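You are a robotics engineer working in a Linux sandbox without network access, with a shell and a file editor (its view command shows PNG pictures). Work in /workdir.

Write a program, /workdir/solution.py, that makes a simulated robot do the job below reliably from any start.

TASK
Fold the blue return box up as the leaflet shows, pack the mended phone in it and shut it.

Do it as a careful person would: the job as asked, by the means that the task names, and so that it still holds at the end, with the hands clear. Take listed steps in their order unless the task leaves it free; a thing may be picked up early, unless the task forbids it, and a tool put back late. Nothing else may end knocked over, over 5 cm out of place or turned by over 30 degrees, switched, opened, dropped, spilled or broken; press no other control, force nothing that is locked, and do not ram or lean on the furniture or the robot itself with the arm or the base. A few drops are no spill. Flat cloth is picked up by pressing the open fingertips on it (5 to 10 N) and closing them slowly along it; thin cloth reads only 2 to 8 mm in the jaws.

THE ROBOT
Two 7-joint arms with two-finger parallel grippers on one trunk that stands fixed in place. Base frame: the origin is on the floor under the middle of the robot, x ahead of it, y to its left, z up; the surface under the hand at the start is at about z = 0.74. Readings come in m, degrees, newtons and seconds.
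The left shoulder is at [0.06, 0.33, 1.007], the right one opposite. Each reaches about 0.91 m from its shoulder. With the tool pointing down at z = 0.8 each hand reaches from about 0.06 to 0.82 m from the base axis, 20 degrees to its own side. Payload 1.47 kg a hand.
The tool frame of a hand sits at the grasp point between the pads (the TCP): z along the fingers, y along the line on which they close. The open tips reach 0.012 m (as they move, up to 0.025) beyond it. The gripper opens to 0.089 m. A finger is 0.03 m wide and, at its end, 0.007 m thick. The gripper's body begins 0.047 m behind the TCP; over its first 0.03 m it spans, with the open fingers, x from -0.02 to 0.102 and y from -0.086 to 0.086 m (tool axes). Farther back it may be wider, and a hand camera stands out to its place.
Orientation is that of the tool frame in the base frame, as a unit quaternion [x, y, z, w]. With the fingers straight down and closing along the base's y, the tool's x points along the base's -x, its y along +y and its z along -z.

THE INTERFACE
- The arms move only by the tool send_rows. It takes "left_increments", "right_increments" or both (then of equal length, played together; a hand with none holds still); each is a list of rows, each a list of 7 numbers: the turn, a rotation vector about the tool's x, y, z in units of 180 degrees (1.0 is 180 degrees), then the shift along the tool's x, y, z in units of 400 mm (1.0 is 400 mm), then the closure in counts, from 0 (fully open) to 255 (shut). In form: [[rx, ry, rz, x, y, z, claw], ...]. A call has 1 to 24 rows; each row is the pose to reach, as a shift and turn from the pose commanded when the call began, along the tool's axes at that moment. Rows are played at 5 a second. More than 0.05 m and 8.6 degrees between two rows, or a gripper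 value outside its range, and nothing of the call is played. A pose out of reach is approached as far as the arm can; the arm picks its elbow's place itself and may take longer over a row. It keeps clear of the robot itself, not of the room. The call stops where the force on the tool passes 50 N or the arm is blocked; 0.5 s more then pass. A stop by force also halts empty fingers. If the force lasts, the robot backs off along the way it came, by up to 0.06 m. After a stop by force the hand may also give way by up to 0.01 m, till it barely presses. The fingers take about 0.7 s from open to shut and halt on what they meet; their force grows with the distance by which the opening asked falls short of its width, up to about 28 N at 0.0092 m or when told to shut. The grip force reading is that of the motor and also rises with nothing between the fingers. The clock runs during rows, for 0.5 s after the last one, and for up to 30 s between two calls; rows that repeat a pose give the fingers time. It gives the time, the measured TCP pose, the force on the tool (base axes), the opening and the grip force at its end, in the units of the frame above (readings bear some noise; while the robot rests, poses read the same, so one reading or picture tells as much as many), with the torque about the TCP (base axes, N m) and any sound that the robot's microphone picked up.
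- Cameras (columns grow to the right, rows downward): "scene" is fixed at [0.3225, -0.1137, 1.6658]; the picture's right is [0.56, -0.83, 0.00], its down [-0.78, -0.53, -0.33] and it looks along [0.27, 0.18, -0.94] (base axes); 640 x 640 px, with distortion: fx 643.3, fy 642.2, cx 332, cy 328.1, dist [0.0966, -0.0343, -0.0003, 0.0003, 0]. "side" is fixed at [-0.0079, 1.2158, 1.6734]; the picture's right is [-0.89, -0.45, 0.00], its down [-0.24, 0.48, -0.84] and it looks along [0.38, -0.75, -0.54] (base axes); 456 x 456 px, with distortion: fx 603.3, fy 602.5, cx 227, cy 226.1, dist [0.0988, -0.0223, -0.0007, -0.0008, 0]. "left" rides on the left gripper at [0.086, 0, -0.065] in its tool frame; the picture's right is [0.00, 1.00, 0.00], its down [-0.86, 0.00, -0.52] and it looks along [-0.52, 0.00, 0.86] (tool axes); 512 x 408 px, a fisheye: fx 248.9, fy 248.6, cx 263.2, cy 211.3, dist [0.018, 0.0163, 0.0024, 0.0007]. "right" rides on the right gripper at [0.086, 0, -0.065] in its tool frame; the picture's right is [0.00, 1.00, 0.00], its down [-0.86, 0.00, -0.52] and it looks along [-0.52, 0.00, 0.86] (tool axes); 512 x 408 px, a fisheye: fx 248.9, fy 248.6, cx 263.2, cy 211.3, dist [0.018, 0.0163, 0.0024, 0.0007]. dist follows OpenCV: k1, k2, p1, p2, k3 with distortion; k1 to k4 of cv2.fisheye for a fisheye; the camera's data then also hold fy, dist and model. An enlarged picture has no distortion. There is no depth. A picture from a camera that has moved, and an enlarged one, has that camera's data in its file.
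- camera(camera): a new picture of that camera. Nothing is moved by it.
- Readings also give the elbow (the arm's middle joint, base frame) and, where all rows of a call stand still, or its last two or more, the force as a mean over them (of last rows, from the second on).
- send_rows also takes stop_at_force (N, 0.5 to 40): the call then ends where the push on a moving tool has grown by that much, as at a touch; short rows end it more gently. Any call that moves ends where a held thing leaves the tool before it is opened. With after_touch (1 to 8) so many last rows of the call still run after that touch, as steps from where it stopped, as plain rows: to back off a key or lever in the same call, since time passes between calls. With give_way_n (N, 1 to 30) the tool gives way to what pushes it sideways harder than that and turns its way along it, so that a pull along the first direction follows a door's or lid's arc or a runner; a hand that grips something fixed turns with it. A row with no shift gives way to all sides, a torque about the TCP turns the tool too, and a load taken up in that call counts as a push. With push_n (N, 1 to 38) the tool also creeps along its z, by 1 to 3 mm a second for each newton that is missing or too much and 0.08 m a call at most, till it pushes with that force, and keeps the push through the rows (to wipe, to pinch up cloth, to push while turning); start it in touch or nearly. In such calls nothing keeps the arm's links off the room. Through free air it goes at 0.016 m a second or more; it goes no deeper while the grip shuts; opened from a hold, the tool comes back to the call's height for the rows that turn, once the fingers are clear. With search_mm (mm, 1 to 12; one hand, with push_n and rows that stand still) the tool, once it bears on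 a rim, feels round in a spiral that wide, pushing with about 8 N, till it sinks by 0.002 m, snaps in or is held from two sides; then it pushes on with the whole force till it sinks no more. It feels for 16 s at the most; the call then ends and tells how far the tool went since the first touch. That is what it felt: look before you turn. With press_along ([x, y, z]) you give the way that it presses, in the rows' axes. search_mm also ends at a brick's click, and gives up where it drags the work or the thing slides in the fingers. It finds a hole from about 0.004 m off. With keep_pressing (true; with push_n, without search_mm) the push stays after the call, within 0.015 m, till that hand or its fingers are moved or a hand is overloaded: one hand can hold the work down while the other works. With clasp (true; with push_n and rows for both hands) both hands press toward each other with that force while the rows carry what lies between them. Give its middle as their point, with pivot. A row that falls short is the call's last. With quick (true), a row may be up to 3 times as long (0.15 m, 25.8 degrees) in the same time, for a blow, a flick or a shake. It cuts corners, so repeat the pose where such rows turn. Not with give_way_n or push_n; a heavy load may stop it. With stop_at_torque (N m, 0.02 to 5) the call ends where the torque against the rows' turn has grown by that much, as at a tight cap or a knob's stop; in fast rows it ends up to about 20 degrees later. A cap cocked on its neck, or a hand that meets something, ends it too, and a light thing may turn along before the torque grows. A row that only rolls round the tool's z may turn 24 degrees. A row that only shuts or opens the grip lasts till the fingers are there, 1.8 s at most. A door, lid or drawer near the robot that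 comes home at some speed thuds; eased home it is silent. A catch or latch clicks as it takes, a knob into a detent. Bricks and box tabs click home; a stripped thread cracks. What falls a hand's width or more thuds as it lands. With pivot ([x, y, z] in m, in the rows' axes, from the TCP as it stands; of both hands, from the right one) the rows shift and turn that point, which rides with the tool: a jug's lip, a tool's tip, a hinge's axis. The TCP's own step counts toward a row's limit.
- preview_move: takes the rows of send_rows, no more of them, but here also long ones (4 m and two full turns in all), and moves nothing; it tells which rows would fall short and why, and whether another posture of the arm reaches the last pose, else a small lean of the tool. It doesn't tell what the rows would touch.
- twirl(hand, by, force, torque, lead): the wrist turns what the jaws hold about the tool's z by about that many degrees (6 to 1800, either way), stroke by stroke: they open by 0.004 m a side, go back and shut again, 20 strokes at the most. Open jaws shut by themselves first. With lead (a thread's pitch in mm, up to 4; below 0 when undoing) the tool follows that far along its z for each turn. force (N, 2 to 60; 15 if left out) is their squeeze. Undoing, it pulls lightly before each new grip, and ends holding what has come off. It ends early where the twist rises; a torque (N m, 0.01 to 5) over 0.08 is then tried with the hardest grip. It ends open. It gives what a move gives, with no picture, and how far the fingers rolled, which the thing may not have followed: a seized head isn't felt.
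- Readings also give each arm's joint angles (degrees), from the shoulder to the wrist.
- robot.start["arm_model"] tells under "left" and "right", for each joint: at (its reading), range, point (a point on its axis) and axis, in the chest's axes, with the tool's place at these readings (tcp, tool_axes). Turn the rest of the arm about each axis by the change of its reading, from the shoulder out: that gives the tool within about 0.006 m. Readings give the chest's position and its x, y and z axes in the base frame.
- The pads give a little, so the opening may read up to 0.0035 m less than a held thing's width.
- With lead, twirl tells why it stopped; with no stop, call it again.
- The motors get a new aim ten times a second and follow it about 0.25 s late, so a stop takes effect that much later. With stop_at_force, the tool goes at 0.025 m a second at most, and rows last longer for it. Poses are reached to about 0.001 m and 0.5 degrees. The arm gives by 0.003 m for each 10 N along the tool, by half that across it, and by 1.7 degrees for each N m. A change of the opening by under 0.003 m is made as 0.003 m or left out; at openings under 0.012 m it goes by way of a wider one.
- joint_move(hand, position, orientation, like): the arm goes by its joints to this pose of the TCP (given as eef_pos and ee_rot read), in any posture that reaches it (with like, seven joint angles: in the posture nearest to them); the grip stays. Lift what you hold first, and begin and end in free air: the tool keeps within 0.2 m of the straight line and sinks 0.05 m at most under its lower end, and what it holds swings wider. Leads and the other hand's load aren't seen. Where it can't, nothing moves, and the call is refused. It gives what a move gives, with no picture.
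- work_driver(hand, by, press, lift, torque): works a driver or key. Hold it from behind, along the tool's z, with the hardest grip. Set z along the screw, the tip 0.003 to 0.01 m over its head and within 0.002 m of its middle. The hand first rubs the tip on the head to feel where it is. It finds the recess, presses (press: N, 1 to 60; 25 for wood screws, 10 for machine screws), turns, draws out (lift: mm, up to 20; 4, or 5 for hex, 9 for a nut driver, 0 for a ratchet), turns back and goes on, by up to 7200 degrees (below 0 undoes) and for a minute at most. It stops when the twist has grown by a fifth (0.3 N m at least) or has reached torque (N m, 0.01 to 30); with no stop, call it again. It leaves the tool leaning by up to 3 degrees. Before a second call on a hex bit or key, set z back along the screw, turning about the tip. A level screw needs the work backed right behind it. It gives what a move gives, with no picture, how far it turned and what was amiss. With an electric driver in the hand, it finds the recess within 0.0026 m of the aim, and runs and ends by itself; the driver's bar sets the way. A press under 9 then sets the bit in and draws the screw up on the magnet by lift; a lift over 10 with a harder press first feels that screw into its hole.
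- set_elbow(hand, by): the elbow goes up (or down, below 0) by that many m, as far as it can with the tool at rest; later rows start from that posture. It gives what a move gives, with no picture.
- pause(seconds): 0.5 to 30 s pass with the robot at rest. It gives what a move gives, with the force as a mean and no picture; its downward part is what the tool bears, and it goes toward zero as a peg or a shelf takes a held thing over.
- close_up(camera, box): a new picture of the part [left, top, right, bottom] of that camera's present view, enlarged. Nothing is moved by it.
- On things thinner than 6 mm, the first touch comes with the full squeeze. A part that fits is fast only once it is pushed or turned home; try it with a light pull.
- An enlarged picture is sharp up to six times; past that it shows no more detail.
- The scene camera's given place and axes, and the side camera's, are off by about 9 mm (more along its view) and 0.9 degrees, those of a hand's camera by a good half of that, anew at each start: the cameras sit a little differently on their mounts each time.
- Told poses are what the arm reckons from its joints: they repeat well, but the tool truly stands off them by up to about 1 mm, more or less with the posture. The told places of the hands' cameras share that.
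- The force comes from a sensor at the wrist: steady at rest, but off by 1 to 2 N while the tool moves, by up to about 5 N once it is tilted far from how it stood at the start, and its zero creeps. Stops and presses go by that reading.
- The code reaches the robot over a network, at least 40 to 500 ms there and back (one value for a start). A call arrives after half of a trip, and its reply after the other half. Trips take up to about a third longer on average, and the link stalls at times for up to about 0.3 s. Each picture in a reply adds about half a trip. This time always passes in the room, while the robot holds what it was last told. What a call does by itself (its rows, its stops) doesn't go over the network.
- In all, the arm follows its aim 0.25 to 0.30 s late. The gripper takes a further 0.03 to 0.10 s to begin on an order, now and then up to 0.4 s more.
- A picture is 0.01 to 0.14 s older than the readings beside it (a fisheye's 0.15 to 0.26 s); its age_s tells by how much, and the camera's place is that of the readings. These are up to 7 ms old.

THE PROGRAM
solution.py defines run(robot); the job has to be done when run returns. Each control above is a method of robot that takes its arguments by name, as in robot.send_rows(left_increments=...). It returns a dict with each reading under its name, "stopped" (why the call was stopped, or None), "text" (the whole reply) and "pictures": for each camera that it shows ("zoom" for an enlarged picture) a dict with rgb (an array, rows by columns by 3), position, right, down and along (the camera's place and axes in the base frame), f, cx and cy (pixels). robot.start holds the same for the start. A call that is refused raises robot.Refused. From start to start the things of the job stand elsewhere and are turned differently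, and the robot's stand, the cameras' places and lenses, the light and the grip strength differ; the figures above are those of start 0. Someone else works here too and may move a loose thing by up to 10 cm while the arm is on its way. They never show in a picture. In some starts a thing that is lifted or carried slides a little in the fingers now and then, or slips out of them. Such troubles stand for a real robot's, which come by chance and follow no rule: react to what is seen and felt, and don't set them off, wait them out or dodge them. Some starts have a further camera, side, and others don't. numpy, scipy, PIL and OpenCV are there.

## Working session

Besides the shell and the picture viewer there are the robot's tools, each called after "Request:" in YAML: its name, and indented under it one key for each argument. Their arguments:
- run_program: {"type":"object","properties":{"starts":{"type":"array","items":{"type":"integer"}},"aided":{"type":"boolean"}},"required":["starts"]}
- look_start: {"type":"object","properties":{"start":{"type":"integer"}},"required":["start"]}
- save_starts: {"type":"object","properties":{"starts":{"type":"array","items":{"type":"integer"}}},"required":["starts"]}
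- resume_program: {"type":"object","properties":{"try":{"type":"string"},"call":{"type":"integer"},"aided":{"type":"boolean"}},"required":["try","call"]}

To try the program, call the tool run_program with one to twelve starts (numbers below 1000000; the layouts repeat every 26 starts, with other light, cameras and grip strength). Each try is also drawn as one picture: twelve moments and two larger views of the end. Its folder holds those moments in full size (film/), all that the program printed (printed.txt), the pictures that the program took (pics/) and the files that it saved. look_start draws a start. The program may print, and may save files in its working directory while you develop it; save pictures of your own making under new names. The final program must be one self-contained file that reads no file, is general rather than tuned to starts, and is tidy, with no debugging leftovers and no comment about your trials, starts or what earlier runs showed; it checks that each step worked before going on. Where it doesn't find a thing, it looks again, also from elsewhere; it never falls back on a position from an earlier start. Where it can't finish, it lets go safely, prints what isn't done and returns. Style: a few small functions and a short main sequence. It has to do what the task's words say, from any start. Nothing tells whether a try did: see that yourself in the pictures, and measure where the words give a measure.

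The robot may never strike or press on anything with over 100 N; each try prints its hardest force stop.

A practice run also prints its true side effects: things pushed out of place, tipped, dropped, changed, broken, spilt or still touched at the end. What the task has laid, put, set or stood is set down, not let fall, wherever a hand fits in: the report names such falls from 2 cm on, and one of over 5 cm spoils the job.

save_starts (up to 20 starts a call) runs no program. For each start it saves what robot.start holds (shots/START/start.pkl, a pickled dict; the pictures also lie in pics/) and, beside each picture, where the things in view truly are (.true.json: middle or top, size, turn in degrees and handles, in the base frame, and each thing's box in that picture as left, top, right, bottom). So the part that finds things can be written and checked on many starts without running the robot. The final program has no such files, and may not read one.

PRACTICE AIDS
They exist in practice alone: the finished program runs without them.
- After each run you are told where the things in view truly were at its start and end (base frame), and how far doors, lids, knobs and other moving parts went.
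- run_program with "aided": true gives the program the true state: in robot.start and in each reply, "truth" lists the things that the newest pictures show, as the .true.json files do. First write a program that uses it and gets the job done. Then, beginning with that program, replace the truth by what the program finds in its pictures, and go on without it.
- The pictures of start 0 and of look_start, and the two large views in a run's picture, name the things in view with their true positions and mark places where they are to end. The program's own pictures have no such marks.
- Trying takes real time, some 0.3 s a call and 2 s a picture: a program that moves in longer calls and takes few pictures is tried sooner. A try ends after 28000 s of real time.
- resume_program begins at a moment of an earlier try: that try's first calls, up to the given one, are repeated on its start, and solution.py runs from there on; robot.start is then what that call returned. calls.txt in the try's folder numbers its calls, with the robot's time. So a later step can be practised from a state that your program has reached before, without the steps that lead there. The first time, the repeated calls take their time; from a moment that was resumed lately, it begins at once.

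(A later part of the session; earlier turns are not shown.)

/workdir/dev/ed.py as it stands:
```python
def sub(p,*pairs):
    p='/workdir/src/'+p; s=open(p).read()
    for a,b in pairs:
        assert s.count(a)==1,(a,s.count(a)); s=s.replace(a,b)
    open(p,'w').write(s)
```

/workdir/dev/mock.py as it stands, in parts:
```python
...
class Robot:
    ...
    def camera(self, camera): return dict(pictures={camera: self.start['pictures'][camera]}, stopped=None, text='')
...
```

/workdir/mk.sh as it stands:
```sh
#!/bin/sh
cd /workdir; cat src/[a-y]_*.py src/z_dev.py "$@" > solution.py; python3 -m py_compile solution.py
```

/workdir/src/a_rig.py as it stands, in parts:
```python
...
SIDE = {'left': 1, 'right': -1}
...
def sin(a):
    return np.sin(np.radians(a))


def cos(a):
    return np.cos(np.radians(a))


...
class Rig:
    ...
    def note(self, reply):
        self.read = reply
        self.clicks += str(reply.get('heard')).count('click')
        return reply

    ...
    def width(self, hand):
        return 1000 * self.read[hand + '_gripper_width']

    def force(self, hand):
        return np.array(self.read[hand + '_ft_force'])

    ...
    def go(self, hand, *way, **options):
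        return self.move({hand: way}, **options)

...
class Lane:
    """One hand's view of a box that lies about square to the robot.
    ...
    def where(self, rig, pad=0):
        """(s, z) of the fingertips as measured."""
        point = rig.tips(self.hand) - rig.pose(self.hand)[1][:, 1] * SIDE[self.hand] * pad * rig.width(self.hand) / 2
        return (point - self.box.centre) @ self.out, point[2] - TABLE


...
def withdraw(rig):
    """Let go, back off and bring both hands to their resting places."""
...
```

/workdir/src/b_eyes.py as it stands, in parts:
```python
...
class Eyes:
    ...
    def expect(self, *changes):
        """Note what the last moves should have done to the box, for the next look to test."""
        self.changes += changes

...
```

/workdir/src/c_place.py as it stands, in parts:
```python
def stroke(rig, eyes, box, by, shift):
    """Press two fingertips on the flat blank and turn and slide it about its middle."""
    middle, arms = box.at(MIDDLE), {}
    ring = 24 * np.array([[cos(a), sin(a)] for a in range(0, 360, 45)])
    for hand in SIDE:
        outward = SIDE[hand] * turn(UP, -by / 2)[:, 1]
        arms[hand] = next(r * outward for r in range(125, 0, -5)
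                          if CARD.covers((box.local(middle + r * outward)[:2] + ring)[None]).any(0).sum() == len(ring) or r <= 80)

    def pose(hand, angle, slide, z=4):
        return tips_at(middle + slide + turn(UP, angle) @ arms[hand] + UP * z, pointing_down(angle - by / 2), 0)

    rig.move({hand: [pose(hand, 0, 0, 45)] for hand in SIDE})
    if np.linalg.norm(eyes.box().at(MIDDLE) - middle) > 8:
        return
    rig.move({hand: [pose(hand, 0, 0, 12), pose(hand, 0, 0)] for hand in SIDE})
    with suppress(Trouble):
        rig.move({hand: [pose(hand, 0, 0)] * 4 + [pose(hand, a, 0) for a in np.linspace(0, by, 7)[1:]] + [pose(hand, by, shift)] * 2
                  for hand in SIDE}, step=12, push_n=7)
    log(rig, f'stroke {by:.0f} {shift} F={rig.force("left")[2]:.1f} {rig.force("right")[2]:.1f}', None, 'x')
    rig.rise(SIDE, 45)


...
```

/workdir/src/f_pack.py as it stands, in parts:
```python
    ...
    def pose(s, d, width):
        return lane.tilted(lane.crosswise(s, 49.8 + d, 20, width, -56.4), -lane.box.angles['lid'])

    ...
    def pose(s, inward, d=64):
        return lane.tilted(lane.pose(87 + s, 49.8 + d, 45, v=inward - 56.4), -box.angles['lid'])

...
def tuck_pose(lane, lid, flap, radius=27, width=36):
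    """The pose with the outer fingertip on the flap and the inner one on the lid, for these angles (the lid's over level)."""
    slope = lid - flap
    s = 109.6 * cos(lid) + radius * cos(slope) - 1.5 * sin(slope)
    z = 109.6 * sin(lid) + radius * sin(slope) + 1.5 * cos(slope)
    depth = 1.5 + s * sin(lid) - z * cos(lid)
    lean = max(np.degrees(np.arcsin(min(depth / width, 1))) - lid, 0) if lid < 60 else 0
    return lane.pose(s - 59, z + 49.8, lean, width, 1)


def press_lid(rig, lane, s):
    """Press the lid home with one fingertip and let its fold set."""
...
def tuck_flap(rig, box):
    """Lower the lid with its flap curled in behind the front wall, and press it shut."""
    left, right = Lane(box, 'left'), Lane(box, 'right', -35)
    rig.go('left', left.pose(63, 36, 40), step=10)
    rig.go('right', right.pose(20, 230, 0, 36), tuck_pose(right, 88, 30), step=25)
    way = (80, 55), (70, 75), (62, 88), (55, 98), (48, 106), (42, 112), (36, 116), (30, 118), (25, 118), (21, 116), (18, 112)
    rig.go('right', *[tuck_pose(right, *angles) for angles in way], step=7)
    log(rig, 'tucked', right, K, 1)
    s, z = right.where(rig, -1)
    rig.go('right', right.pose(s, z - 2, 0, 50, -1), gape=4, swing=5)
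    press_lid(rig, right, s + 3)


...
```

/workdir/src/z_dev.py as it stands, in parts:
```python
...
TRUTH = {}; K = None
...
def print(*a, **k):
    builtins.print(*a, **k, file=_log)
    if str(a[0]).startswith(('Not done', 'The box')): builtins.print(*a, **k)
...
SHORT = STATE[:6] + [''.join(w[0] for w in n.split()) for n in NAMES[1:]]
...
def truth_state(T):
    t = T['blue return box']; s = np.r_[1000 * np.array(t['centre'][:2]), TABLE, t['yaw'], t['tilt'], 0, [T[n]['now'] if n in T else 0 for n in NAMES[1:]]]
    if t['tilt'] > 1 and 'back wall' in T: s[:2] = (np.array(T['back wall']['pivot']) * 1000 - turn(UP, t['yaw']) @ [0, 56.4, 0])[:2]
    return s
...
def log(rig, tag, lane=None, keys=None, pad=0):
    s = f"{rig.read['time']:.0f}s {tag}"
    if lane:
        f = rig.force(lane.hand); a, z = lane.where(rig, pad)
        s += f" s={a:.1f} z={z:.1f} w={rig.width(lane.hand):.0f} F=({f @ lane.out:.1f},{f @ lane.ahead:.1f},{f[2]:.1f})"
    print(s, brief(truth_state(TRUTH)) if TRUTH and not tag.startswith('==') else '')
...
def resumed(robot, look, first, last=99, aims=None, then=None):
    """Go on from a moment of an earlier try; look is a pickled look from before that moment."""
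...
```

View /workdir/runs/088_start41/film.png

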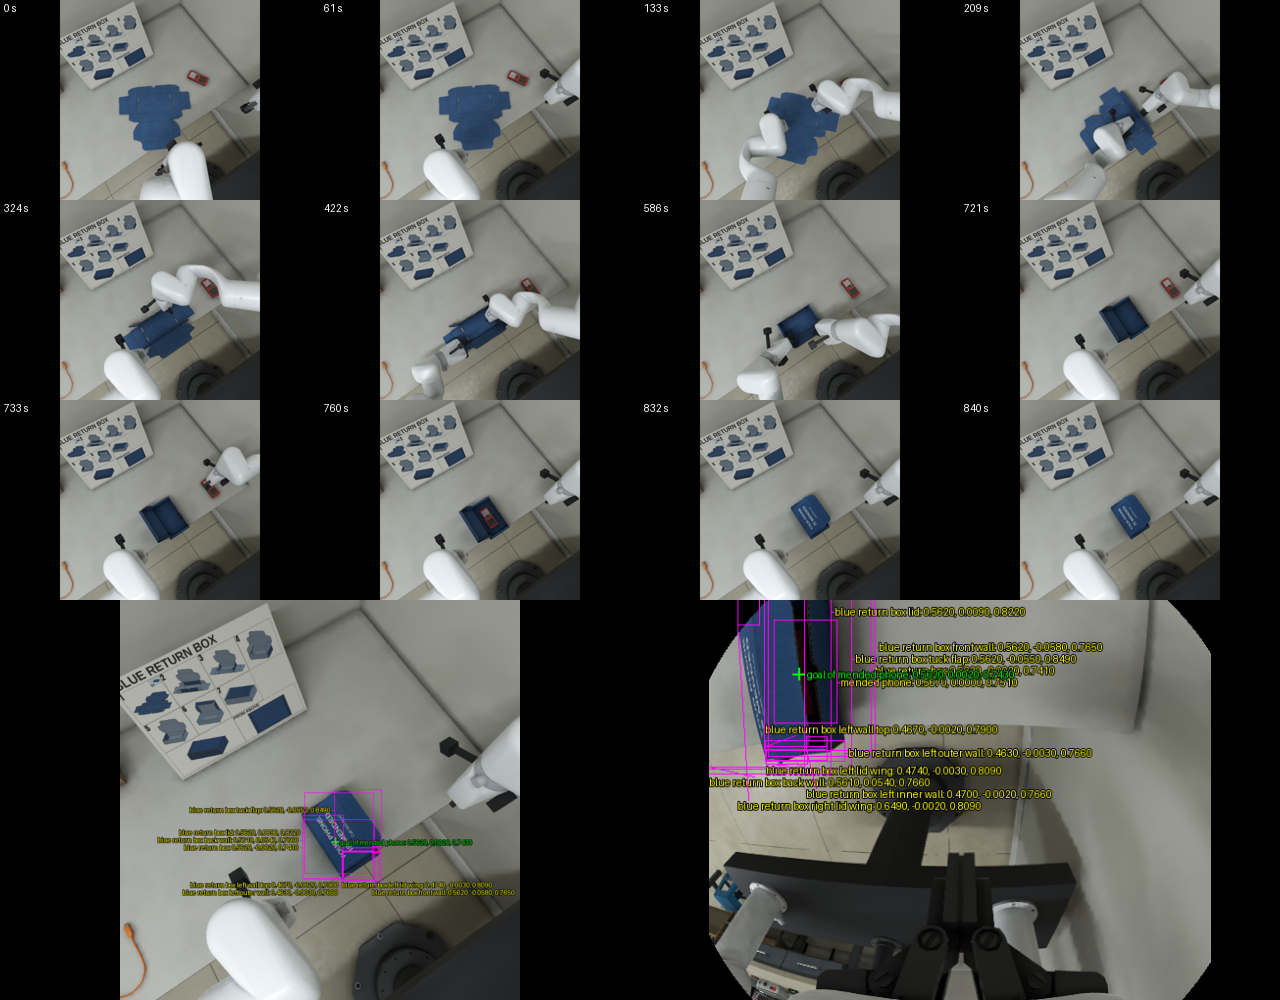

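```bash
cd /workdir && grep -n "78[3-7]\.[0-9]* s\|78[3-7]\.[0-9]" runs/088_start41/calls.txt | head -20; grep -h "tucked\|press s" runs/08[1-8]_*/log.txt | cut -c1-110; sed -n '/31[0-9]s/,/452s/p' runs/088_start34/log.txt | cut -c1-200 | head -40
```

```text
479:479 783.6 s send_rows
480:480 784.7 s pause
481:481 784.9 s camera
482:482 785.1 s camera
483:483 785.2 s camera
484:484 787.0 s send_rows
940s tucked s=47.5 z=57.1 w=36 F=(4.0,-2.3,0.5) [524,8,-1] fw=90 bw=92 l=70 tf=103 lfe=90 lbe=90 low=89 lwt=84
945s press s=19.9 z=47.7 w=49 F=(-0.1,-1.6,4.1) [523,3,-1] fw=89 bw=91 l=91 tf=88 lfe=90 lbe=90 low=89 lwt=84 
836s tucked s=48.8 z=56.7 w=37 F=(3.1,-0.1,1.8) [504,7,0] fw=90 bw=92 l=72 tf=101 lfe=90 lbe=90 low=89 lwt=87 
842s press s=17.7 z=47.8 w=51 F=(-0.4,-1.3,6.9) [504,3,0] fw=89 bw=91 l=91 tf=88 lfe=90 lbe=90 low=89 lwt=87 l
737s tucked s=47.4 z=56.9 w=36 F=(3.7,-0.1,2.2) [525,8,-1] fw=90 bw=92 l=70 tf=103 lfe=90 lbe=90 low=89 lwt=87
742s press s=19.1 z=47.7 w=50 F=(0.5,0.6,3.9) [524,3,0] fw=89 bw=91 l=91 tf=88 lfe=90 lbe=90 low=89 lwt=87 liw
812s tucked s=47.7 z=57.0 w=37 F=(3.7,0.3,1.5) [532,7,0] fw=90 bw=92 l=70 tf=104 lfe=90 lbe=90 low=89 lwt=88 l
817s press s=19.3 z=48.1 w=50 F=(0.9,1.0,2.7) [531,3,0] fw=89 bw=91 l=91 tf=88 lfe=90 lbe=90 low=89 lwt=88 liw
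801s tucked s=47.8 z=56.6 w=37 F=(2.5,0.3,2.0) [547,13,-1] fw=90 bw=91 l=71 tf=101 lfe=90 lbe=90 low=89 lwt=84
806s press s=18.9 z=48.1 w=50 F=(0.7,0.2,3.1) [547,9,-1] fw=89 bw=91 l=91 tf=88 lfe=90 lbe=90 low=89 lwt=84 li
996s tucked s=48.2 z=56.7 w=37 F=(2.8,0.7,2.2) [504,3,-1] fw=90 bw=92 l=70 tf=102 lfe=90 lbe=90 low=89 lwt=84 
1002s press s=19.6 z=47.4 w=51 F=(0.0,0.2,5.2) [503,0,0] fw=89 bw=91 l=91 tf=88 lfe=90 lbe=90 low=89 lwt=84 li
777s tucked s=47.8 z=57.3 w=36 F=(3.9,0.2,1.0) [506,8,-1] fw=90 bw=92 l=70 tf=102 lfe=90 lbe=90 low=89 lwt=87 
782s press s=19.2 z=47.8 w=50 F=(0.4,-0.7,4.4) [505,5,-1] fw=89 bw=91 l=91 tf=88 lfe=90 lbe=90 low=89 lwt=87 l
792s tucked s=48.3 z=57.0 w=37 F=(3.5,-0.8,2.0) [504,4,0] fw=90 bw=92 l=70 tf=102 lfe=90 lbe=90 low=89 lwt=87 
797s press s=20.5 z=47.7 w=50 F=(0.9,0.4,4.1) [504,1,1] fw=89 bw=91 l=91 tf=88 lfe=90 lbe=90 low=89 lwt=87 liw
784s tucked s=47.8 z=57.1 w=37 F=(4.0,-0.3,2.1) [504,8,-1] fw=90 bw=92 l=70 tf=102 lfe=90 lbe=90 low=90 lwt=83
789s press s=19.0 z=48.3 w=50 F=(0.7,0.5,2.7) [504,5,-1] fw=89 bw=91 l=91 tf=88 lfe=90 lbe=90 low=89 lwt=83 li
746s tucked s=47.7 z=57.3 w=36 F=(1.8,1.2,1.0) [502,12,0] fw=90 bw=92 l=70 tf=102 lfe=90 lbe=90 low=89 lwt=88 
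751s press s=19.8 z=47.6 w=50 F=(-0.1,0.4,4.4) [501,8,0] fw=89 bw=91 l=91 tf=88 lfe=90 lbe=90 low=89 lwt=88 li
791s tucked s=47.8 z=56.0 w=36 F=(3.0,0.3,2.4) [471,11,-2] fw=90 bw=92 l=71 tf=102 lfe=90 lbe=90 low=89 lwt=87
796s press s=19.4 z=47.2 w=50 F=(0.0,-0.9,5.4) [470,5,-1] fw=89 bw=91 l=91 tf=88 lfe=90 lbe=90 low=89 lwt=87 l
724s tucked s=46.5 z=57.1 w=36 F=(2.6,1.1,1.2) [506,16,-1] fw=90 bw=92 l=71 tf=102 lfe=90 lbe=90 low=89 lwt=85
729s press s=17.3 z=47.9 w=51 F=(0.3,1.3,3.0) [506,12,-1] fw=89 bw=91 l=91 tf=88 lfe=90 lbe=90 low=89 lwt=85 l
842s tucked s=47.7 z=57.8 w=36 F=(2.6,0.7,0.7) [551,12,-1] fw=90 bw=92 l=70 tf=102 lfe=90 lbe=90 low=89 lwt=84
847s press s=20.9 z=47.5 w=50 F=(-0.1,1.1,3.0) [550,8,0] fw=89 bw=91 l=91 tf=88 lfe=90 lbe=90 low=89 lwt=84 li
797s tucked s=48.1 z=60.0 w=39 F=(1.3,-0.8,9.4) [563,5,0] fw=90 bw=92 l=66 tf=101 lfe=90 lbe=90 low=89 lwt=87 
802s press s=12.9 z=52.0 w=51 F=(-3.8,-1.8,9.9) [562,2,0] fw=90 bw=92 l=86 tf=48 lfe=90 lbe=90 low=89 lwt=87 l
313s ear s=70.4 z=17.8 w=0 F=(0.8,-0.4,-0.1) [504,66,91] fw=87 bw=89 l=-21 lfe=142 rfe=-22
323s off s=159.5 z=65.3 w=0 F=(0.0,0.1,-0.4) [504,66,90] fw=86 bw=89 l=-21 lfe=82 rfe=-22
329s ear s=84.0 z=16.6 w=0 F=(18.6,1.3,0.9) [519,87,98] fw=86 bw=89 l=-21 lfe=82 lbe=90 rfe=-22 rbe=8
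338s off s=159.9 z=65.4 w=0 F=(0.1,0.1,-0.6) [505,67,91] fw=86 bw=89 l=-21 lfe=82 lbe=51 rfe=-22
339s LOOK30 0.69 [506,67,90] fw=86 bw=90 l=-23 lfe=77 lbe=50 rfe=-21 | err (1.2,0.5,-0.6) 
339s TROUBLE an ear does not stay in [505,67,91] fw=86 bw=89 l=-21 lfe=82 lbe=51 rfe=-22
351s LOOK31 0.59 [506,66,91] fw=85 bw=81 l=-25 lfe=77 lbe=49 rfe=-22 | err (1.1,-0.8,0.5) 
360s astride s=83.2 z=17.3 w=50 F=(1.1,-0.6,0.5) [505,67,90] fw=86 bw=78 l=-21 lfe=82 lbe=51 rfe=-22
370s clamped s=83.0 z=17.2 w=3 F=(1.8,-3.1,8.4) [507,68,91] fw=86 bw=90 l=-21 lfe=82 lbe=51 rfe=-22
373s LOOK32 0.53 [508,69,90] fw=86 bw=90 l=-22 lfe=78 lbe=49 rfe=-22 | err (0.8,1.4,0.5) 
382s ear s=71.0 z=17.9 w=0 F=(0.7,0.5,-0.4) [507,68,90] fw=86 bw=89 l=-21 lfe=82 lbe=145 rfe=-22
392s off s=160.1 z=64.8 w=0 F=(0.2,0.2,-0.3) [507,68,90] fw=86 bw=90 l=-21 lfe=82 lbe=84 rfe=-22
393s LOOK33 0.66 [508,68,90] fw=86 bw=91 l=-23 lfe=77 lbe=81 rfe=-21 | err (0.9,0.4,0.1) 
398s table -1.0 s=209.0 z=1.1 w=45 F=(0.7,-2.1,4.6) [507,68,90] fw=86 bw=89 l=-21 lfe=82 lbe=84 rfe=-22
399s table -0.1 s=208.7 z=1.3 w=45 F=(0.3,-0.3,2.5) [507,68,90] fw=86 bw=89 l=-21 lfe=82 lbe=84 rfe=-22
401s edge 199.0 s=199.4 z=1.1 w=45 F=(1.7,0.2,2.7) [507,68,90] fw=86 bw=89 l=-21 lfe=82 lbe=84 rfe=-22
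402s edge 196.0 s=198.7 z=1.2 w=46 F=(4.5,-0.3,3.4) [507,68,90] fw=86 bw=89 l=-21 lfe=82 lbe=84 rfe=-22
403s edge 194.8 s=198.4 z=1.2 w=46 F=(5.1,-1.1,4.1) [507,69,90] fw=86 bw=89 l=-21 lfe=82 lbe=84 rfe=-22
405s edge 193.9 s=198.1 z=1.1 w=46 F=(6.0,-0.3,3.9) [507,69,90] fw=86 bw=89 l=-21 lfe=82 lbe=84 rfe=-22
409s lifted s=132.1 z=71.7 w=45 F=(1.9,0.8,0.2) [508,72,91] fw=86 bw=89 l=-21 lfe=82 lbe=84 low=32 lwt=28 liw=42 rfe=-22
412s LOOK34 0.66 [509,71,91] fw=86 bw=91 l=-24 lfe=77 lbe=81 low=10 lwt=11 liw=17 rfe=-21 | err (1.3,-0.5,-0.5) 
418s rising s=97.0 z=62.9 w=0 F=(1.2,0.6,1.9) [509,71,91] fw=86 bw=89 l=-21 lfe=89 lbe=89 low=85 lwt=20 liw=29 rfe=-22
420s peak s=87.2 z=51.9 w=0 F=(8.1,-3.9,16.5) [509,71,91] fw=86 bw=89 l=-21 lfe=92 lbe=93 low=91 lwt=91 liw=20 rfe=-22
423s corner s=78.0 z=43.6 w=0 F=(3.3,-4.7,20.6) [509,71,91] fw=86 bw=89 l=-21 lfe=90 lbe=90 low=90 lwt=98 liw=32 rfe=-22
428s astride s=66.0 z=39.4 w=57 F=(0.1,-0.0,3.2) [506,67,90] fw=86 bw=90 l=-21 lfe=88 lbe=89 low=78 lwt=80 liw=36 rfe=-22
430s half s=60.2 z=21.7 w=44 F=(0.4,0.5,1.6) [506,67,90] fw=86 bw=89 l=-21 lfe=89 lbe=90 low=89 lwt=98 liw=35 rfe=-22
432s rolled s=69.7 z=9.9 w=34 F=(0.4,-0.3,3.4) [507,68,90] fw=86 bw=89 l=-21 lfe=89 lbe=90 low=89 lwt=99 liw=50 rfe=-22
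434s closing s=95.6 z=9.1 w=12 F=(1.4,0.5,-0.9) [507,68,90] fw=86 bw=89 l=-21 lfe=90 lbe=90 low=90 lwt=80 liw=99 rfe=-22
  HEARD 'click, click'
436s closed s=96.3 z=9.3 w=9 F=(2.7,0.9,-0.2) [507,69,90] fw=87 bw=89 l=-21 lfe=90 lbe=90 low=90 lwt=81 liw=100 rfe=-22
439s free s=95.5 z=69.4 w=36 F=(0.4,0.1,-0.4) [507,69,90] fw=88 bw=90 l=-21 lfe=90 lbe=90 low=90 lwt=81 liw=98 rfe=-22
452s LOOK35 0.54 [510,69,91] fw=89 bw=90 l=-22 lfe=90 lbe=90 low=89 lwt=90 liw=89 rfe=-23 | err (3.4,-0.4,1.1) lwt=90/81 liw=89/98
```

```bash
cd /workdir && cat > dev/x1.py <<'E'

def run(robot):
    def then(rig, eyes):
        box = eyes.box()
        left, right = Lane(box, 'left'), Lane(box, 'right', -35)
        rig.go('left', left.pose(63, 36, 40), step=10)
        rig.go('right', right.pose(20, 230, 0, 36), tuck_pose(right, 88, 30), step=25)
        way = (80, 55), (70, 77), (62, 93), (55, 105), (48, 115), (42, 123), (36, 128), (30, 130), (25, 130), (21, 126), (18, 116)
        for angles in way:
            rig.go('right', tuck_pose(right, *angles), step=7)
            rig.note(robot.camera(camera='scene'))
            s = truth_state(TRUTH); a = dict(zip(SHORT, s)); th = 180 - a['bw'] - a['l']; f = rig.force('right')
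            print(angles, f'y={s[1]:.0f} lid={th:.0f} flap={a["tf"]:.0f} tip s={-56.4 + 109.6 * cos(th) + 45 * cos(th - a["tf"]):.1f} z={49.8 + 109.6 * sin(th) + 45 * sin(th - a["tf"]):.1f}', f, rig.force('left'), right.where(rig, 1), rig.width('right'))
        s, z = right.where(rig, -1)
        rig.go('right', right.pose(s, z - 2, 0, 50, -1), gape=4, swing=5)
        press_lid(rig, right, s + 3)
    resumed(robot, '/workdir/runs/088_start41/look053.pkl', 99, aims={'left': 0, 'right': 50}, then=then)
E
./mk.sh dev/x1.py
```

```text
(no output)
```

Request:
resume_program:
  try: "088_start41"
  call: 479
  aided: true

```text
start 41: the program crashed; ended at 792 s after 8 calls; force stops 1, the hardest at 50 N; side effects: return box flap is still touched; picture: runs/089_start41/film.png
truly, at the start (base frame, m): blue return box middle [0.684, 0.02, 0.741], turned 62.0 degrees; mended phone middle [0.673, -0.272, 0.748], turned 119.0 degrees; blue return box inside top [0.68, 0.022, 0.743], turned 62.0 degrees; blue return box tuck flap middle [0.477, 0.13, 0.741], turned to -0.0 degrees (shut 90.0, open 0.0); blue return box left lid wing middle [0.492, 0.003, 0.741], turned to 0.0 degrees (shut 90.0, open 0.0); blue return box lid middle [0.543, 0.095, 0.741], turned to -0.0 degrees (shut 90.0, open 0.0); blue return box right lid wing middle [0.59, 0.187, 0.741], turned to 0.0 degrees (shut 90.0, open 0.0); blue return box left back ear middle [0.558, -0.048, 0.741], turned to 0.0 degrees (shut 90.0, open 0.0); blue return box back wall middle [0.612, 0.058, 0.741], turned to -0.0 degrees (shut 90.0, open 0.0); blue return box left inner wall middle [0.601, -0.136, 0.741], turned to 0.0 degrees (shut 90.0, open 0.0); blue return box left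 wall top middle [0.613, -0.113, 0.741], turned to 0.0 degrees (shut 90.0, open 0.0); blue return box right back ear middle [0.67, 0.162, 0.741], turned to 0.0 degrees (shut 90.0, open 0.0); blue return box left outer wall middle [0.626, -0.088, 0.741], turned to 0.0 degrees (shut 90.0, open 0.0)
truly, at the end (base frame, m): blue return box middle [0.562, 0.0, 0.741], turned 0.0 degrees; mended phone middle [0.567, 0.002, 0.751], turned 90.0 degrees; blue return box inside top [0.562, 0.004, 0.743], turned 0.0 degrees; blue return box back wall middle [0.562, 0.056, 0.766], turned to 90.9 degrees (shut 90.0, open 0.0); blue return box tuck flap middle [0.562, 0.019, 0.906], turned to 57.4 degrees (shut 90.0, open 0.0); blue return box lid middle [0.562, 0.047, 0.844], turned to 8.3 degrees (shut 90.0, open 0.0); blue return box left lid wing middle [0.474, 0.029, 0.843], turned to 87.0 degrees (shut 90.0, open 0.0); blue return box right back ear middle [0.657, 0.032, 0.764], turned to 89.5 degrees (shut 90.0, open 0.0); blue return box left back ear middle [0.467, 0.031, 0.764], turned to 89.5 degrees (shut 90.0, open 0.0); blue return box right lid wing middle [0.65, 0.03, 0.843], turned to 87.8 degrees (shut 90.0, open 0.0); blue return box right wall top middle [0.657, 0.0, 0.79], turned to 87.5 degrees (shut 90.0, open 0.0); blue return box right inner wall middle [0.654, 0.0, 0.766], turned to 91.6 degrees (shut 90.0, open 0.0); blue return box left wall top middle [0.467, -0.001, 0.79], turned to 86.9 degrees (shut 90.0, open 0.0); blue return box left inner wall middle [0.471, -0.001, 0.766], turned to 92.3 degrees (shut 90.0, open 0.0); blue return box right outer wall middle [0.661, 0.0, 0.766], turned to 89.4 degrees (shut 90.0, open 0.0); blue return box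 left outer wall middle [0.464, -0.001, 0.766], turned to 89.4 degrees (shut 90.0, open 0.0)
truly, parts that move: blue return box tuck flap turns from 90 (shut) to 0 (open) degrees: -0 at the start, -0.4 to 104.3 on the way, 57.4 at the end; blue return box left lid wing turns from 90 (shut) to 0 (open) degrees: 0 at the start, 0 to 146.5 on the way, 87 at the end; blue return box lid turns from 90 (shut) to 0 (open) degrees: -0 at the start, -65.1 to 16 on the way, 8.3 at the end; blue return box right lid wing turns from 90 (shut) to 0 (open) degrees: 0 at the start, 0 to 147.7 on the way, 87.8 at the end; blue return box left back ear turns from 90 (shut) to 0 (open) degrees: 0 at the start, -3.1 to 149.7 on the way, 89.5 at the end; blue return box back wall turns from 90 (shut) to 0 (open) degrees: -0 at the start, -0.1 to 136 on the way, 90.9 at the end; blue return box left inner wall turns from 90 (shut) to 0 (open) degrees: 0 at the start, 0 to 109.2 on the way, 92.3 at the end; blue return box left wall top turns from 90 (shut) to 0 (open) degrees: 0 at the start, 0 to 100.4 on the way, 86.9 at the end
Traceback (most recent call last):
  File "solution.py", line 1231, in run
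    resumed(robot, '/workdir/runs/088_start41/look053.pkl', 99, aims={'left': 0, 'right': 50}, then=then)
    ~~~~~~~^^^^^^^^^^^^^^^^^^^^^^^^^^^^^^^^^^^^^^^^^^^^^^^^^^^^^^^^^^^^^^^^^^^^^^^^^^^^^^^^^^^^^^^^^^^^^^
  File "solution.py", line 1210, in resumed
    if then: then(rig, eyes)
             ~~~~^^^^^^^^^^^
  File "solution.py", line 1225, in then
    rig.note(robot.camera(camera='scene'))
    ~~~~~~~~^^^^^^^^^^^^^^^^^^^^^^^^^^^^^^
  File "solution.py", line 1164, in _noted
    _trace.write(' '.join(f'{x:.0f}' for x in [reply['time'], *[v for h in SIDE for v in (*(1000 * np.array(reply[h + '_eef_pos'])), *(1000 * np.array(reply[h + '_elbow'])), *reply[h + '_joint angles'])]]) + '\n')
                                               ~~~~~^^^^^^^^
KeyError: 'time'
```

```bash
cd /workdir && cat $(ls -d runs/* | tail -1)/log.txt | sed 's/np.float64//g' | cut -c1-200
```

```text
785s LOOK0 0.68 [563,1,0] fw=89 bw=88 l=11 tf=41 lfe=90 lbe=90 low=86 lwt=88 liw=90 llw=90 rfe=90 rbe=90 row=89 rwt=89 riw=90 rlw=88 | err (0.7,0.6,0.4) fw=89/0 l=11/4 tf=41/48 lfe=90/0 rfe=90/0
```

```bash
cd /workdir && sed -i "/robot.camera/d" dev/x1.py && ./mk.sh dev/x1.py
```

```text
(no output)
```

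Request:
resume_program:
  try: "088_start41"
  call: 479
  aided: true

```text
start 41: the program ran to its end; ended at 826 s after 21 calls; force stops 0; side effects: return box lid is still touched; return box flap is still touched; picture: runs/090_start41/film.png
truly, at the start (base frame, m): blue return box middle [0.684, 0.02, 0.741], turned 62.0 degrees; mended phone middle [0.673, -0.272, 0.748], turned 119.0 degrees; blue return box inside top [0.68, 0.022, 0.743], turned 62.0 degrees; blue return box tuck flap middle [0.477, 0.13, 0.741], turned to -0.0 degrees (shut 90.0, open 0.0); blue return box left lid wing middle [0.492, 0.003, 0.741], turned to 0.0 degrees (shut 90.0, open 0.0); blue return box lid middle [0.543, 0.095, 0.741], turned to -0.0 degrees (shut 90.0, open 0.0); blue return box right lid wing middle [0.59, 0.187, 0.741], turned to 0.0 degrees (shut 90.0, open 0.0); blue return box left back ear middle [0.558, -0.048, 0.741], turned to 0.0 degrees (shut 90.0, open 0.0); blue return box back wall middle [0.612, 0.058, 0.741], turned to -0.0 degrees (shut 90.0, open 0.0); blue return box left inner wall middle [0.601, -0.136, 0.741], turned to 0.0 degrees (shut 90.0, open 0.0); blue return box left wall top middle [0.613, -0.113, 0.741], turned to 0.0 degrees (shut 90.0, open 0.0); blue return box right back ear middle [0.67, 0.162, 0.741], turned to 0.0 degrees (shut 90.0, open 0.0); blue return box left outer wall middle [0.626, -0.088, 0.741], turned to 0.0 degrees (shut 90.0, open 0.0)
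truly, at the end (base frame, m): blue return box middle [0.563, 0.0, 0.741], turned 1.0 degrees; blue return box back wall middle [0.562, 0.056, 0.766], turned to 91.6 degrees (shut 90.0, open 0.0); blue return box tuck flap middle [0.564, -0.066, 0.807], turned to 56.9 degrees (shut 90.0, open 0.0); blue return box lid middle [0.562, 0.002, 0.805], turned to 72.2 degrees (shut 90.0, open 0.0); blue return box left lid wing middle [0.475, -0.006, 0.789], turned to 87.9 degrees (shut 90.0, open 0.0); blue return box front wall middle [0.563, -0.056, 0.765], turned to 91.0 degrees (shut 90.0, open 0.0); blue return box left wall top middle [0.467, -0.002, 0.79], turned to 86.9 degrees (shut 90.0, open 0.0); blue return box left inner wall middle [0.471, -0.002, 0.766], turned to 92.3 degrees (shut 90.0, open 0.0); blue return box left outer wall middle [0.464, -0.002, 0.766], turned to 89.4 degrees (shut 90.0, open 0.0); blue return box right back ear middle [0.657, 0.032, 0.764], turned to 89.5 degrees (shut 90.0, open 0.0); blue return box right lid wing middle [0.65, -0.003, 0.789], turned to 88.0 degrees (shut 90.0, open 0.0); blue return box right wall top middle [0.658, 0.001, 0.79], turned to 87.5 degrees (shut 90.0, open 0.0); blue return box right inner wall middle [0.654, 0.001, 0.766], turned to 91.6 degrees (shut 90.0, open 0.0); blue return box right outer wall middle [0.661, 0.001, 0.766], turned to 89.4 degrees (shut 90.0, open 0.0)
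truly, parts that move: blue return box tuck flap turns from 90 (shut) to 0 (open) degrees: -0 at the start, -0 to 119.6 on the way, 56.9 at the end; blue return box left lid wing turns from 90 (shut) to 0 (open) degrees: 0 at the start, 0 to 88.4 on the way, 87.9 at the end; blue return box lid turns from 90 (shut) to 0 (open) degrees: -0 at the start, -0 to 85.5 on the way, 72.2 at the end; blue return box right lid wing turns from 90 (shut) to 0 (open) degrees: 0 at the start, 0 to 88.4 on the way, 88 at the end; blue return box left back ear turns from 90 (shut) to 0 (open) degrees: 0 at the start, 0 to 0 on the way, 0 at the end; blue return box back wall turns from 90 (shut) to 0 (open) degrees: -0 at the start, -0 to 91.6 on the way, 91.6 at the end; blue return box left inner wall turns from 90 (shut) to 0 (open) degrees: 0 at the start, 0 to 92.3 on the way, 92.3 at the end; blue return box left wall top turns from 90 (shut) to 0 (open) degrees: 0 at the start, 0 to 86.9 on the way, 86.9 at the end
```

```bash
cd /workdir && cat $(ls -d runs/* | tail -1)/log.txt | sed 's/np.float64//g; s/\(\.[0-9]\)[0-9]*/\1/g' | cut -c1-150
```

```text
785s LOOK0 0.6 [563,0,0] fw=89 bw=88 l=11 tf=41 lfe=90 lbe=90 low=86 lwt=88 liw=90 llw=90 rfe=90 rbe=90 row=89 rwt=89 riw=90 rlw=87 | err (0.7,0.5,0.4
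(80, 55) y=0 lid=80 flap=55 tip s=2.2 z=177.4 [0.2 0.9 0.4] [0.6 0.7 0. ] ((-15.9), (171.7)) 36.3
(70, 77) y=0 lid=70 flap=74 tip s=25.8 z=150.2 [-1.  -0.2  2. ] [ 0.5  0.8 -0.1] ((5.8), (152.4)) 36.3
(62, 93) y=1 lid=62 flap=88 tip s=35.3 z=127.3 [-0.9 -0.6  3.1] [0.6 0.6 0. ] ((17.0), (136.6)) 37.0
(55, 105) y=3 lid=55 flap=96 tip s=40.9 z=109.7 [-1.2 -1.6  4. ] [0.7 1.3 0. ] ((23.2), (123.4)) 37.0
(48, 115) y=3 lid=48 flap=104 tip s=42.2 z=93.6 [-1.3 -2.4  4.2] [1.  2.5 0.1] ((28.5), (110.5)) 37.3
(42, 123) y=4 lid=42 flap=112 tip s=40.2 z=80.9 [-1.1 -3.6  4.7] [ 1.5  3.1 -0.1] ((31.2), (99.6)) 37.6
(36, 128) y=4 lid=38 flap=117 tip s=39.1 z=72.3 [-0.4 -3.5  3.5] [1.2 3.7 0.3] ((33.3), (89.8)) 37.3
(30, 130) y=4 lid=32 flap=119 tip s=39.0 z=63.3 [ 0.5 -2.8  3.2] [0.9 3.9 0.5] ((35.8), (80.5)) 38.0
(25, 130) y=4 lid=27 flap=120 tip s=39.2 z=55.1 [ 0.3 -2.8  2.6] [0.9 3.9 0.6] ((37.7), (71.8)) 37.6
(21, 126) y=4 lid=23 flap=118 tip s=40.5 z=48.5 [ 0.7 -2.5  2.5] [1.1 3.7 0.2] ((39.9), (64.1)) 38.0
(18, 116) y=3 lid=21 flap=112 tip s=45.1 z=43.4 [ 1.4 -1.1  1.7] [0.  2.6 0.7] ((44.5), (57.9)) 37.6
808s press s=10.2 z=53.2 w=51 F=(-3.3,-1.9,9.3) [563,1,0] fw=90 bw=92 l=85 tf=55 low=89 lwt=87 liw=92 llw=88 rbe=90 row=89 rwt=88 riw=92 rlw=88
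826s shut s=14.7 z=70.5 w=49 F=(-0.7,-0.4,0.1) [563,0,1] fw=91 bw=92 l=72 tf=57 low=89 lwt=87 liw=92 llw=88 rbe=90 row=89 rwt=88 riw=92 rlw=88
```

```bash
cd /workdir && python3 - <<'E'
import sys; sys.path.insert(0,'dev')
from ed import sub
sub('f_pack.py',
("""    way = (80, 55), (70, 75), (62, 88), (55, 98), (48, 106), (42, 112), (36, 116), (30, 118), (25, 118), (21, 116), (18, 112)
    rig.go('right', *[tuck_pose(right, *angles) for angles in way], step=7)
""", """    way = ((80, 55), (70, 77), (62, 92), (55, 103), (48, 112), (42, 119), (36, 123), (30, 126), (25, 126), (21, 123),
           (17, 116, 24), (13, 106, 17), (10, 98, 11))
    rig.go('right', *[tuck_pose(right, *stage) for stage in way], step=7)
"""),
('''    """The pose with the outer fingertip on the flap and the inner one on the lid, for these angles (the lid's over level)."""''',
 '''    """The pose with the outer fingertip this far down the flap and the inner one on the lid; the lid's angle is over level."""'''))
s=open('dev/x1.py').read()
import re
s=re.sub(r"way = .*", "way = ((80, 55), (70, 77), (62, 92), (55, 103), (48, 112), (42, 119), (36, 123), (30, 126), (25, 126), (21, 123), (17, 116, 24), (13, 106, 17), (10, 98, 11))", s)
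s=s.replace("press_lid(rig, right, s + 3)", "log(rig, 'opened', right, K, -1); press_lid(rig, right, s + 3); withdraw(rig); eyes.expect({'lid': 91, 'tuck flap': 88}); eyes.box()")
open('dev/x1.py','w').write(s)
E
./mk.sh dev/x1.py
```

```text
(no output)
```

Request:
resume_program:
  try: "088_start41"
  call: 479
  aided: true

```text
start 41: the program ran to its end; ended at 834 s after 31 calls; force stops 0; side effects: none; picture: runs/091_start41/film.png
truly, at the start (base frame, m): blue return box middle [0.684, 0.02, 0.741], turned 62.0 degrees; mended phone middle [0.673, -0.272, 0.748], turned 119.0 degrees; blue return box inside top [0.68, 0.022, 0.743], turned 62.0 degrees; blue return box tuck flap middle [0.477, 0.13, 0.741], turned to -0.0 degrees (shut 90.0, open 0.0); blue return box left lid wing middle [0.492, 0.003, 0.741], turned to 0.0 degrees (shut 90.0, open 0.0); blue return box lid middle [0.543, 0.095, 0.741], turned to -0.0 degrees (shut 90.0, open 0.0); blue return box right lid wing middle [0.59, 0.187, 0.741], turned to 0.0 degrees (shut 90.0, open 0.0); blue return box left back ear middle [0.558, -0.048, 0.741], turned to 0.0 degrees (shut 90.0, open 0.0); blue return box back wall middle [0.612, 0.058, 0.741], turned to -0.0 degrees (shut 90.0, open 0.0); blue return box left inner wall middle [0.601, -0.136, 0.741], turned to 0.0 degrees (shut 90.0, open 0.0); blue return box left wall top middle [0.613, -0.113, 0.741], turned to 0.0 degrees (shut 90.0, open 0.0); blue return box right back ear middle [0.67, 0.162, 0.741], turned to 0.0 degrees (shut 90.0, open 0.0); blue return box left outer wall middle [0.626, -0.088, 0.741], turned to 0.0 degrees (shut 90.0, open 0.0)
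truly, at the end (base frame, m): blue return box inside top [0.562, 0.006, 0.743], turned 0.0 degrees; blue return box left wall top middle [0.467, 0.002, 0.79], turned to 86.9 degrees (shut 90.0, open 0.0); blue return box back wall middle [0.562, 0.058, 0.766], turned to 91.2 degrees (shut 90.0, open 0.0); blue return box front wall middle [0.563, -0.054, 0.765], turned to 89.3 degrees (shut 90.0, open 0.0); blue return box tuck flap middle [0.563, -0.051, 0.764], turned to 88.3 degrees (shut 90.0, open 0.0); blue return box left lid wing middle [0.475, 0.001, 0.77], turned to 88.6 degrees (shut 90.0, open 0.0); blue return box left inner wall middle [0.471, 0.002, 0.766], turned to 92.3 degrees (shut 90.0, open 0.0); blue return box left outer wall middle [0.464, 0.002, 0.766], turned to 89.4 degrees (shut 90.0, open 0.0); blue return box lid middle [0.562, 0.003, 0.787], turned to 91.1 degrees (shut 90.0, open 0.0); blue return box right wall top middle [0.658, 0.003, 0.79], turned to 87.5 degrees (shut 90.0, open 0.0); blue return box right lid wing middle [0.65, 0.002, 0.77], turned to 88.6 degrees (shut 90.0, open 0.0); blue return box right inner wall middle [0.654, 0.003, 0.766], turned to 91.6 degrees (shut 90.0, open 0.0); blue return box right outer wall middle [0.661, 0.003, 0.766], turned to 89.4 degrees (shut 90.0, open 0.0)
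truly, parts that move: blue return box tuck flap turns from 90 (shut) to 0 (open) degrees: -0 at the start, -0 to 115.5 on the way, 88.3 at the end; blue return box left lid wing turns from 90 (shut) to 0 (open) degrees: 0 at the start, 0 to 88.6 on the way, 88.6 at the end; blue return box lid turns from 90 (shut) to 0 (open) degrees: -0 at the start, -0 to 91.1 on the way, 91.1 at the end; blue return box right lid wing turns from 90 (shut) to 0 (open) degrees: 0 at the start, 0 to 88.6 on the way, 88.6 at the end; blue return box left back ear turns from 90 (shut) to 0 (open) degrees: 0 at the start, 0 to 0 on the way, 0 at the end; blue return box back wall turns from 90 (shut) to 0 (open) degrees: -0 at the start, -0 to 91.6 on the way, 91.2 at the end; blue return box left inner wall turns from 90 (shut) to 0 (open) degrees: 0 at the start, 0 to 92.3 on the way, 92.3 at the end; blue return box left wall top turns from 90 (shut) to 0 (open) degrees: 0 at the start, 0 to 86.9 on the way, 86.9 at the end
```

```bash
cd /workdir && cat $(ls -d runs/* | tail -1)/log.txt | sed 's/np.float64//g; s/\(\.[0-9]\)[0-9]*/\1/g' | cut -c1-130 | tail -12
```

```text
(42, 119) y=4 lid=42 flap=109 tip s=42.4 z=81.8 [-1.6 -3.5  4.7] [0.6 3.6 0.6] ((32.7), (99.7)) 37.3
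(36, 123) y=4 lid=38 flap=112 tip s=42.3 z=73.3 [-0.8 -3.2  3.6] [ 1.5  3.6 -0.1] ((35.5), (90.6)) 37.3
(30, 126) y=4 lid=32 flap=115 tip s=42.2 z=63.9 [ 0.2 -3.6  3.9] [1.2 3.9 0.1] ((37.9), (80.8)) 37.6
(25, 126) y=4 lid=27 flap=116 tip s=42.4 z=54.6 [-1.1 -3.9  3.2] [ 1.6  3.6 -0.5] ((39.9), (71.2)) 37.6
(21, 123) y=4 lid=23 flap=115 tip s=43.2 z=48.2 [ 0.8 -2.3  2.4] [0.9 3.9 0.2] ((41.6), (64.1)) 37.6
(17, 116, 24) y=4 lid=21 flap=112 tip s=45.5 z=43.5 [-0.5 -0.1  2.7] [ 1.3  3.  -0.1] ((44.6), (59.4)) 38.9
(13, 106, 17) y=3 lid=17 flap=104 tip s=50.5 z=36.7 [ 0.1 -0.4  2.7] [0.8 0.9 0. ] ((49.1), (59.2)) 38.9
(10, 98, 11) y=4 lid=14 flap=101 tip s=52.4 z=30.8 [0.6 0.4 3.8] [0.6 1.3 0.2] ((50.0), (60.2)) 38.0
806s opened s=11.7 z=66.8 w=50 F=(-1.2,-0.2,1.4) [562,2,0] fw=90 bw=92 l=75 tf=100 low=89 lwt=87 liw=92 llw=88 rbe=90 row=89 rwt=8
809s press s=15.2 z=48.6 w=50 F=(0.1,-0.9,3.1) [562,2,0] fw=89 bw=91 l=90 tf=89 low=89 lwt=87 liw=92 llw=89 rbe=90 row=89 rwt=88 r
826s shut s=15.1 z=70.5 w=50 F=(-0.3,0.0,-0.1) [562,2,0] fw=89 bw=91 l=91 tf=88 low=89 lwt=87 liw=92 llw=89 rbe=90 row=89 rwt=88 r
834s LOOK1 0.6 [564,2,1] fw=89 bw=90 l=92 tf=88 lfe=90 lbe=90 low=89 lwt=89 liw=90 llw=89 rfe=90 rbe=90 row=91 rwt=89 riw=90 rlw=8
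```

```bash
cd /workdir && grep -n "STOP\|stroke\|LOOK" runs/088_start36/log.txt | sed -n 1,16p | cut -c1-150; awk '$2>98 && $2<118' runs/088_start36/calls.txt | tr '\n' ';'; echo; grep -B3 -A2 "limit" runs/088_start41/log.txt runs/084_start29/log.txt -h | cut -c1-130; grep -h "stroke" runs/08[148]*/log.txt | wc -l
```

```text
9:86s LOOK15 0.79 [492,126,-65]  | err (1.1,1.3,0.8) 
10:90s LOOK16 0.79 [492,126,-65]  | err (1.0,1.3,0.8) 
11:93s LOOK17 0.65 [491,126,-65] llw=-3 | err (0.1,1.1,0.7) 
12:100s stroke 0 [ -64.3 -114.2    0. ] F=5.0 6.7 [450,37,-66] 
13:103s LOOK18 0.65 [450,37,-66]  | err (-0.4,1.5,-0.1) 
14:106s LOOK19 0.62 [450,37,-66]  | err (-0.0,0.7,0.0) 
15:  STOP stopped in row 10 (right hand): the force on the tool passed its limit at 50 N (the readings are from after the stop); the command [-1.3, 1.
16:110s stroke 60 [-13.8  -6.8   0. ] F=1.9 4.1 [452,28,-52] 
17:113s LOOK20 0.63 [452,28,-52]  | err (0.2,0.2,0.4) 
18:116s LOOK21 0.66 [453,28,-51]  | err (0.6,-0.4,0.6) 
19:  STOP stopped in row 11 (right hand): the force on the tool passed its limit at 50 N (the readings are from after the stop); the command [-0.7, 0.
20:119s stroke 60 [-9.9 -7.4  0. ] F=0.9 2.4 [452,22,-40] 
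21:122s LOOK22 0.61 [452,22,-40]  | err (0.3,0.5,-0.1) 
22:125s LOOK23 0.65 [453,22,-40]  | err (0.6,0.2,-0.1) 
23:131s stroke 60 [-2.4 -8.3  0. ] F=6.6 5.8 [454,-3,-10] 
24:134s LOOK24 0.54 [454,-3,-10]  | err (-0.1,0.6,0.4) 
88 99.7 s send_rows;89 100.9 s send_rows;90 101.7 s send_rows;91 102.8 s pause;92 102.8 s camera;93 102.9 s camera;94 103.0 s camera;95 104.7 s send_rows;96 105.8 s pause;97 105.8 s camera;98 105.9 s camera;99 106.0 s camera;100 107.1 s send_rows;101 109.7 s send_rows;102 110.8 s send_rows;103 111.6 s send_rows;104 112.7 s pause;105 112.7 s camera;106 112.8 s camera;107 112.9 s camera;108 114.5 s send_rows;109 115.5 s pause;110 115.6 s camera;111 115.6 s camera;112 115.7 s camera;113 116.8 s send_rows;
117s stroke -0 [-100.3   10.7    0. ] F=6.7 7.2 [608,29,62] 
121s LOOK19 0.67 [607,29,62]  | err (0.5,-0.3,-0.2) 
124s LOOK20 0.66 [606,29,62]  | err (0.2,-0.2,-0.2) 
  STOP stopped in row 12 (left hand): the force on the tool passed its limit at 50 N (the readings are from after the stop); the c
129s stroke -60 [-6.4  0.1  0. ] F=4.5 -0.4 [605,18,42] 
133s LOOK21 0.65 [605,17,42]  | err (0.0,-0.9,0.1) 
--
107s stroke 0 [-100.6   38.9    0. ] F=5.7 6.4 [514,29,-68] 
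111s LOOK18 0.67 [514,30,-68]  | err (-0.2,0.4,-0.3) 
116s LOOK19 0.65 [514,30,-68]  | err (-0.3,0.3,-0.3) 
  STOP stopped in row 9 (right hand): the force on the tool passed its limit at 50 N (the readings are from after the stop); the c
120s stroke 60 [-16.2   3.6   0. ] F=1.1 1.9 [514,26,-61] 
124s LOOK20 0.66 [513,27,-61]  | err (-0.6,1.4,-0.3) 
50
```

```bash
cd /workdir && python3 - <<'E'
import sys; sys.path.insert(0,'dev')
from ed import sub
sub('c_place.py', ("for hand in SIDE}, step=12, push_n=7)", "for hand in SIDE}, step=12, push_n=7, stop_at_force=18)"))
E
cat > dev/x1.py <<'E'

def run(robot):
    resumed(robot, '/workdir/runs/088_start36/look018.pkl', 1, 1, aims={'left': 0, 'right': 0})
E
./mk.sh dev/x1.py
```

```text
(no output)
```

Request:
resume_program:
  try: "088_start36"
  call: 90
  aided: true

```text
start 36: the program ran to its end; ended at 201 s after 135 calls; force stops 0; side effects: none; picture: runs/092_start36/film.png
truly, at the start (base frame, m): blue return box middle [0.491, 0.125, 0.741], turned -66.0 degrees; mended phone middle [0.527, -0.16, 0.748], turned 145.0 degrees; blue return box inside top [0.495, 0.126, 0.743], turned -66.0 degrees; blue return box right front ear middle [0.469, -0.017, 0.741], turned to -0.0 degrees (shut 90.0, open 0.0); blue return box right inner wall middle [0.565, -0.036, 0.741], turned to 0.0 degrees (shut 90.0, open 0.0); blue return box right wall top middle [0.553, -0.012, 0.741], turned to 0.0 degrees (shut 90.0, open 0.0); blue return box right outer wall middle [0.542, 0.013, 0.741], turned to 0.0 degrees (shut 90.0, open 0.0); blue return box left outer wall middle [0.441, 0.236, 0.741], turned to -0.0 degrees (shut 90.0, open 0.0); blue return box left front ear middle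 [0.37, 0.201, 0.741], turned to -0.0 degrees (shut 90.0, open 0.0); blue return box left wall top middle [0.429, 0.261, 0.741], turned to 0.0 degrees (shut 90.0, open 0.0); blue return box left inner wall middle [0.418, 0.286, 0.741], turned to 0.0 degrees (shut 90.0, open 0.0); blue return box front wall middle [0.418, 0.091, 0.741], turned to 0.0 degrees (shut 90.0, open 0.0); blue return box left back ear middle [0.514, 0.266, 0.741], turned to 0.0 degrees (shut 90.0, open 0.0); blue return box right back ear middle [0.613, 0.049, 0.741], turned to 0.0 degrees (shut 90.0, open 0.0); blue return box back wall middle [0.565, 0.158, 0.741], turned to -0.0 degrees (shut 90.0, open 0.0); blue return box left lid wing middle [0.595, 0.286, 0.741], turned to 0.0 degrees (shut 90.0, open 0.0)
truly, at the end (base frame, m): blue return box middle [0.471, 0.009, 0.742], turned -3.0 degrees; mended phone middle [0.501, -0.295, 0.748], turned 90.0 degrees; blue return box inside top [0.471, 0.013, 0.743], turned -3.0 degrees; blue return box tuck flap middle [0.484, 0.243, 0.742], turned to 0.1 degrees (shut 90.0, open 0.0); blue return box lid middle [0.48, 0.168, 0.741], turned to 0.0 degrees (shut 90.0, open 0.0); blue return box left lid wing middle [0.376, 0.175, 0.742], turned to 0.4 degrees (shut 90.0, open 0.0); blue return box back wall middle [0.476, 0.089, 0.742], turned to -0.0 degrees (shut 90.0, open 0.0); blue return box right lid wing middle [0.584, 0.164, 0.742], turned to 0.3 degrees (shut 90.0, open 0.0); blue return box front wall middle [0.467, -0.071, 0.742], turned to 0.0 degrees (shut 90.0, open 0.0); blue return box left back ear middle [0.356, 0.094, 0.742], turned to 0.3 degrees (shut 90.0, open 0.0); blue return box left front ear middle [0.348, -0.064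, 0.742], turned to 0.1 degrees (shut 90.0, open 0.0); blue return box right front ear middle [0.586, -0.077, 0.742], turned to 0.1 degrees (shut 90.0, open 0.0); blue return box right back ear middle [0.595, 0.081, 0.742], turned to 0.1 degrees (shut 90.0, open 0.0); blue return box left outer wall middle [0.349, 0.015, 0.741], turned to -0.1 degrees (shut 90.0, open 0.0); blue return box left wall top middle [0.322, 0.017, 0.741], turned to -0.0 degrees (shut 90.0, open 0.0); blue return box left inner wall middle [0.295, 0.018, 0.741], turned to -0.0 degrees (shut 90.0, open 0.0)
truly, parts that move: blue return box right front ear turns from 90 (shut) to 0 (open) degrees: -0 at the start, -0 to 0.1 on the way, 0.1 at the end; blue return box right inner wall turns from 90 (shut) to 0 (open) degrees: 0 at the start, 0 to 0.1 on the way, 0.1 at the end; blue return box right wall top turns from 90 (shut) to 0 (open) degrees: 0 at the start, 0 to 0.5 on the way, 0.5 at the end; blue return box right outer wall turns from 90 (shut) to 0 (open) degrees: 0 at the start, 0 to 0.1 on the way, 0.1 at the end; blue return box left outer wall turns from 90 (shut) to 0 (open) degrees: -0 at the start, -0.1 to 0.1 on the way, -0.1 at the end; blue return box left front ear turns from 90 (shut) to 0 (open) degrees: -0 at the start, -0 to 0.1 on the way, 0.1 at the end; blue return box left wall top turns from 90 (shut) to 0 (open) degrees: 0 at the start, 0 to 0 on the way, -0 at the end; blue return box left inner wall turns from 90 (shut) to 0 (open) degrees: 0 at the start, 0 to 0 on the way, -0 at the end
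```

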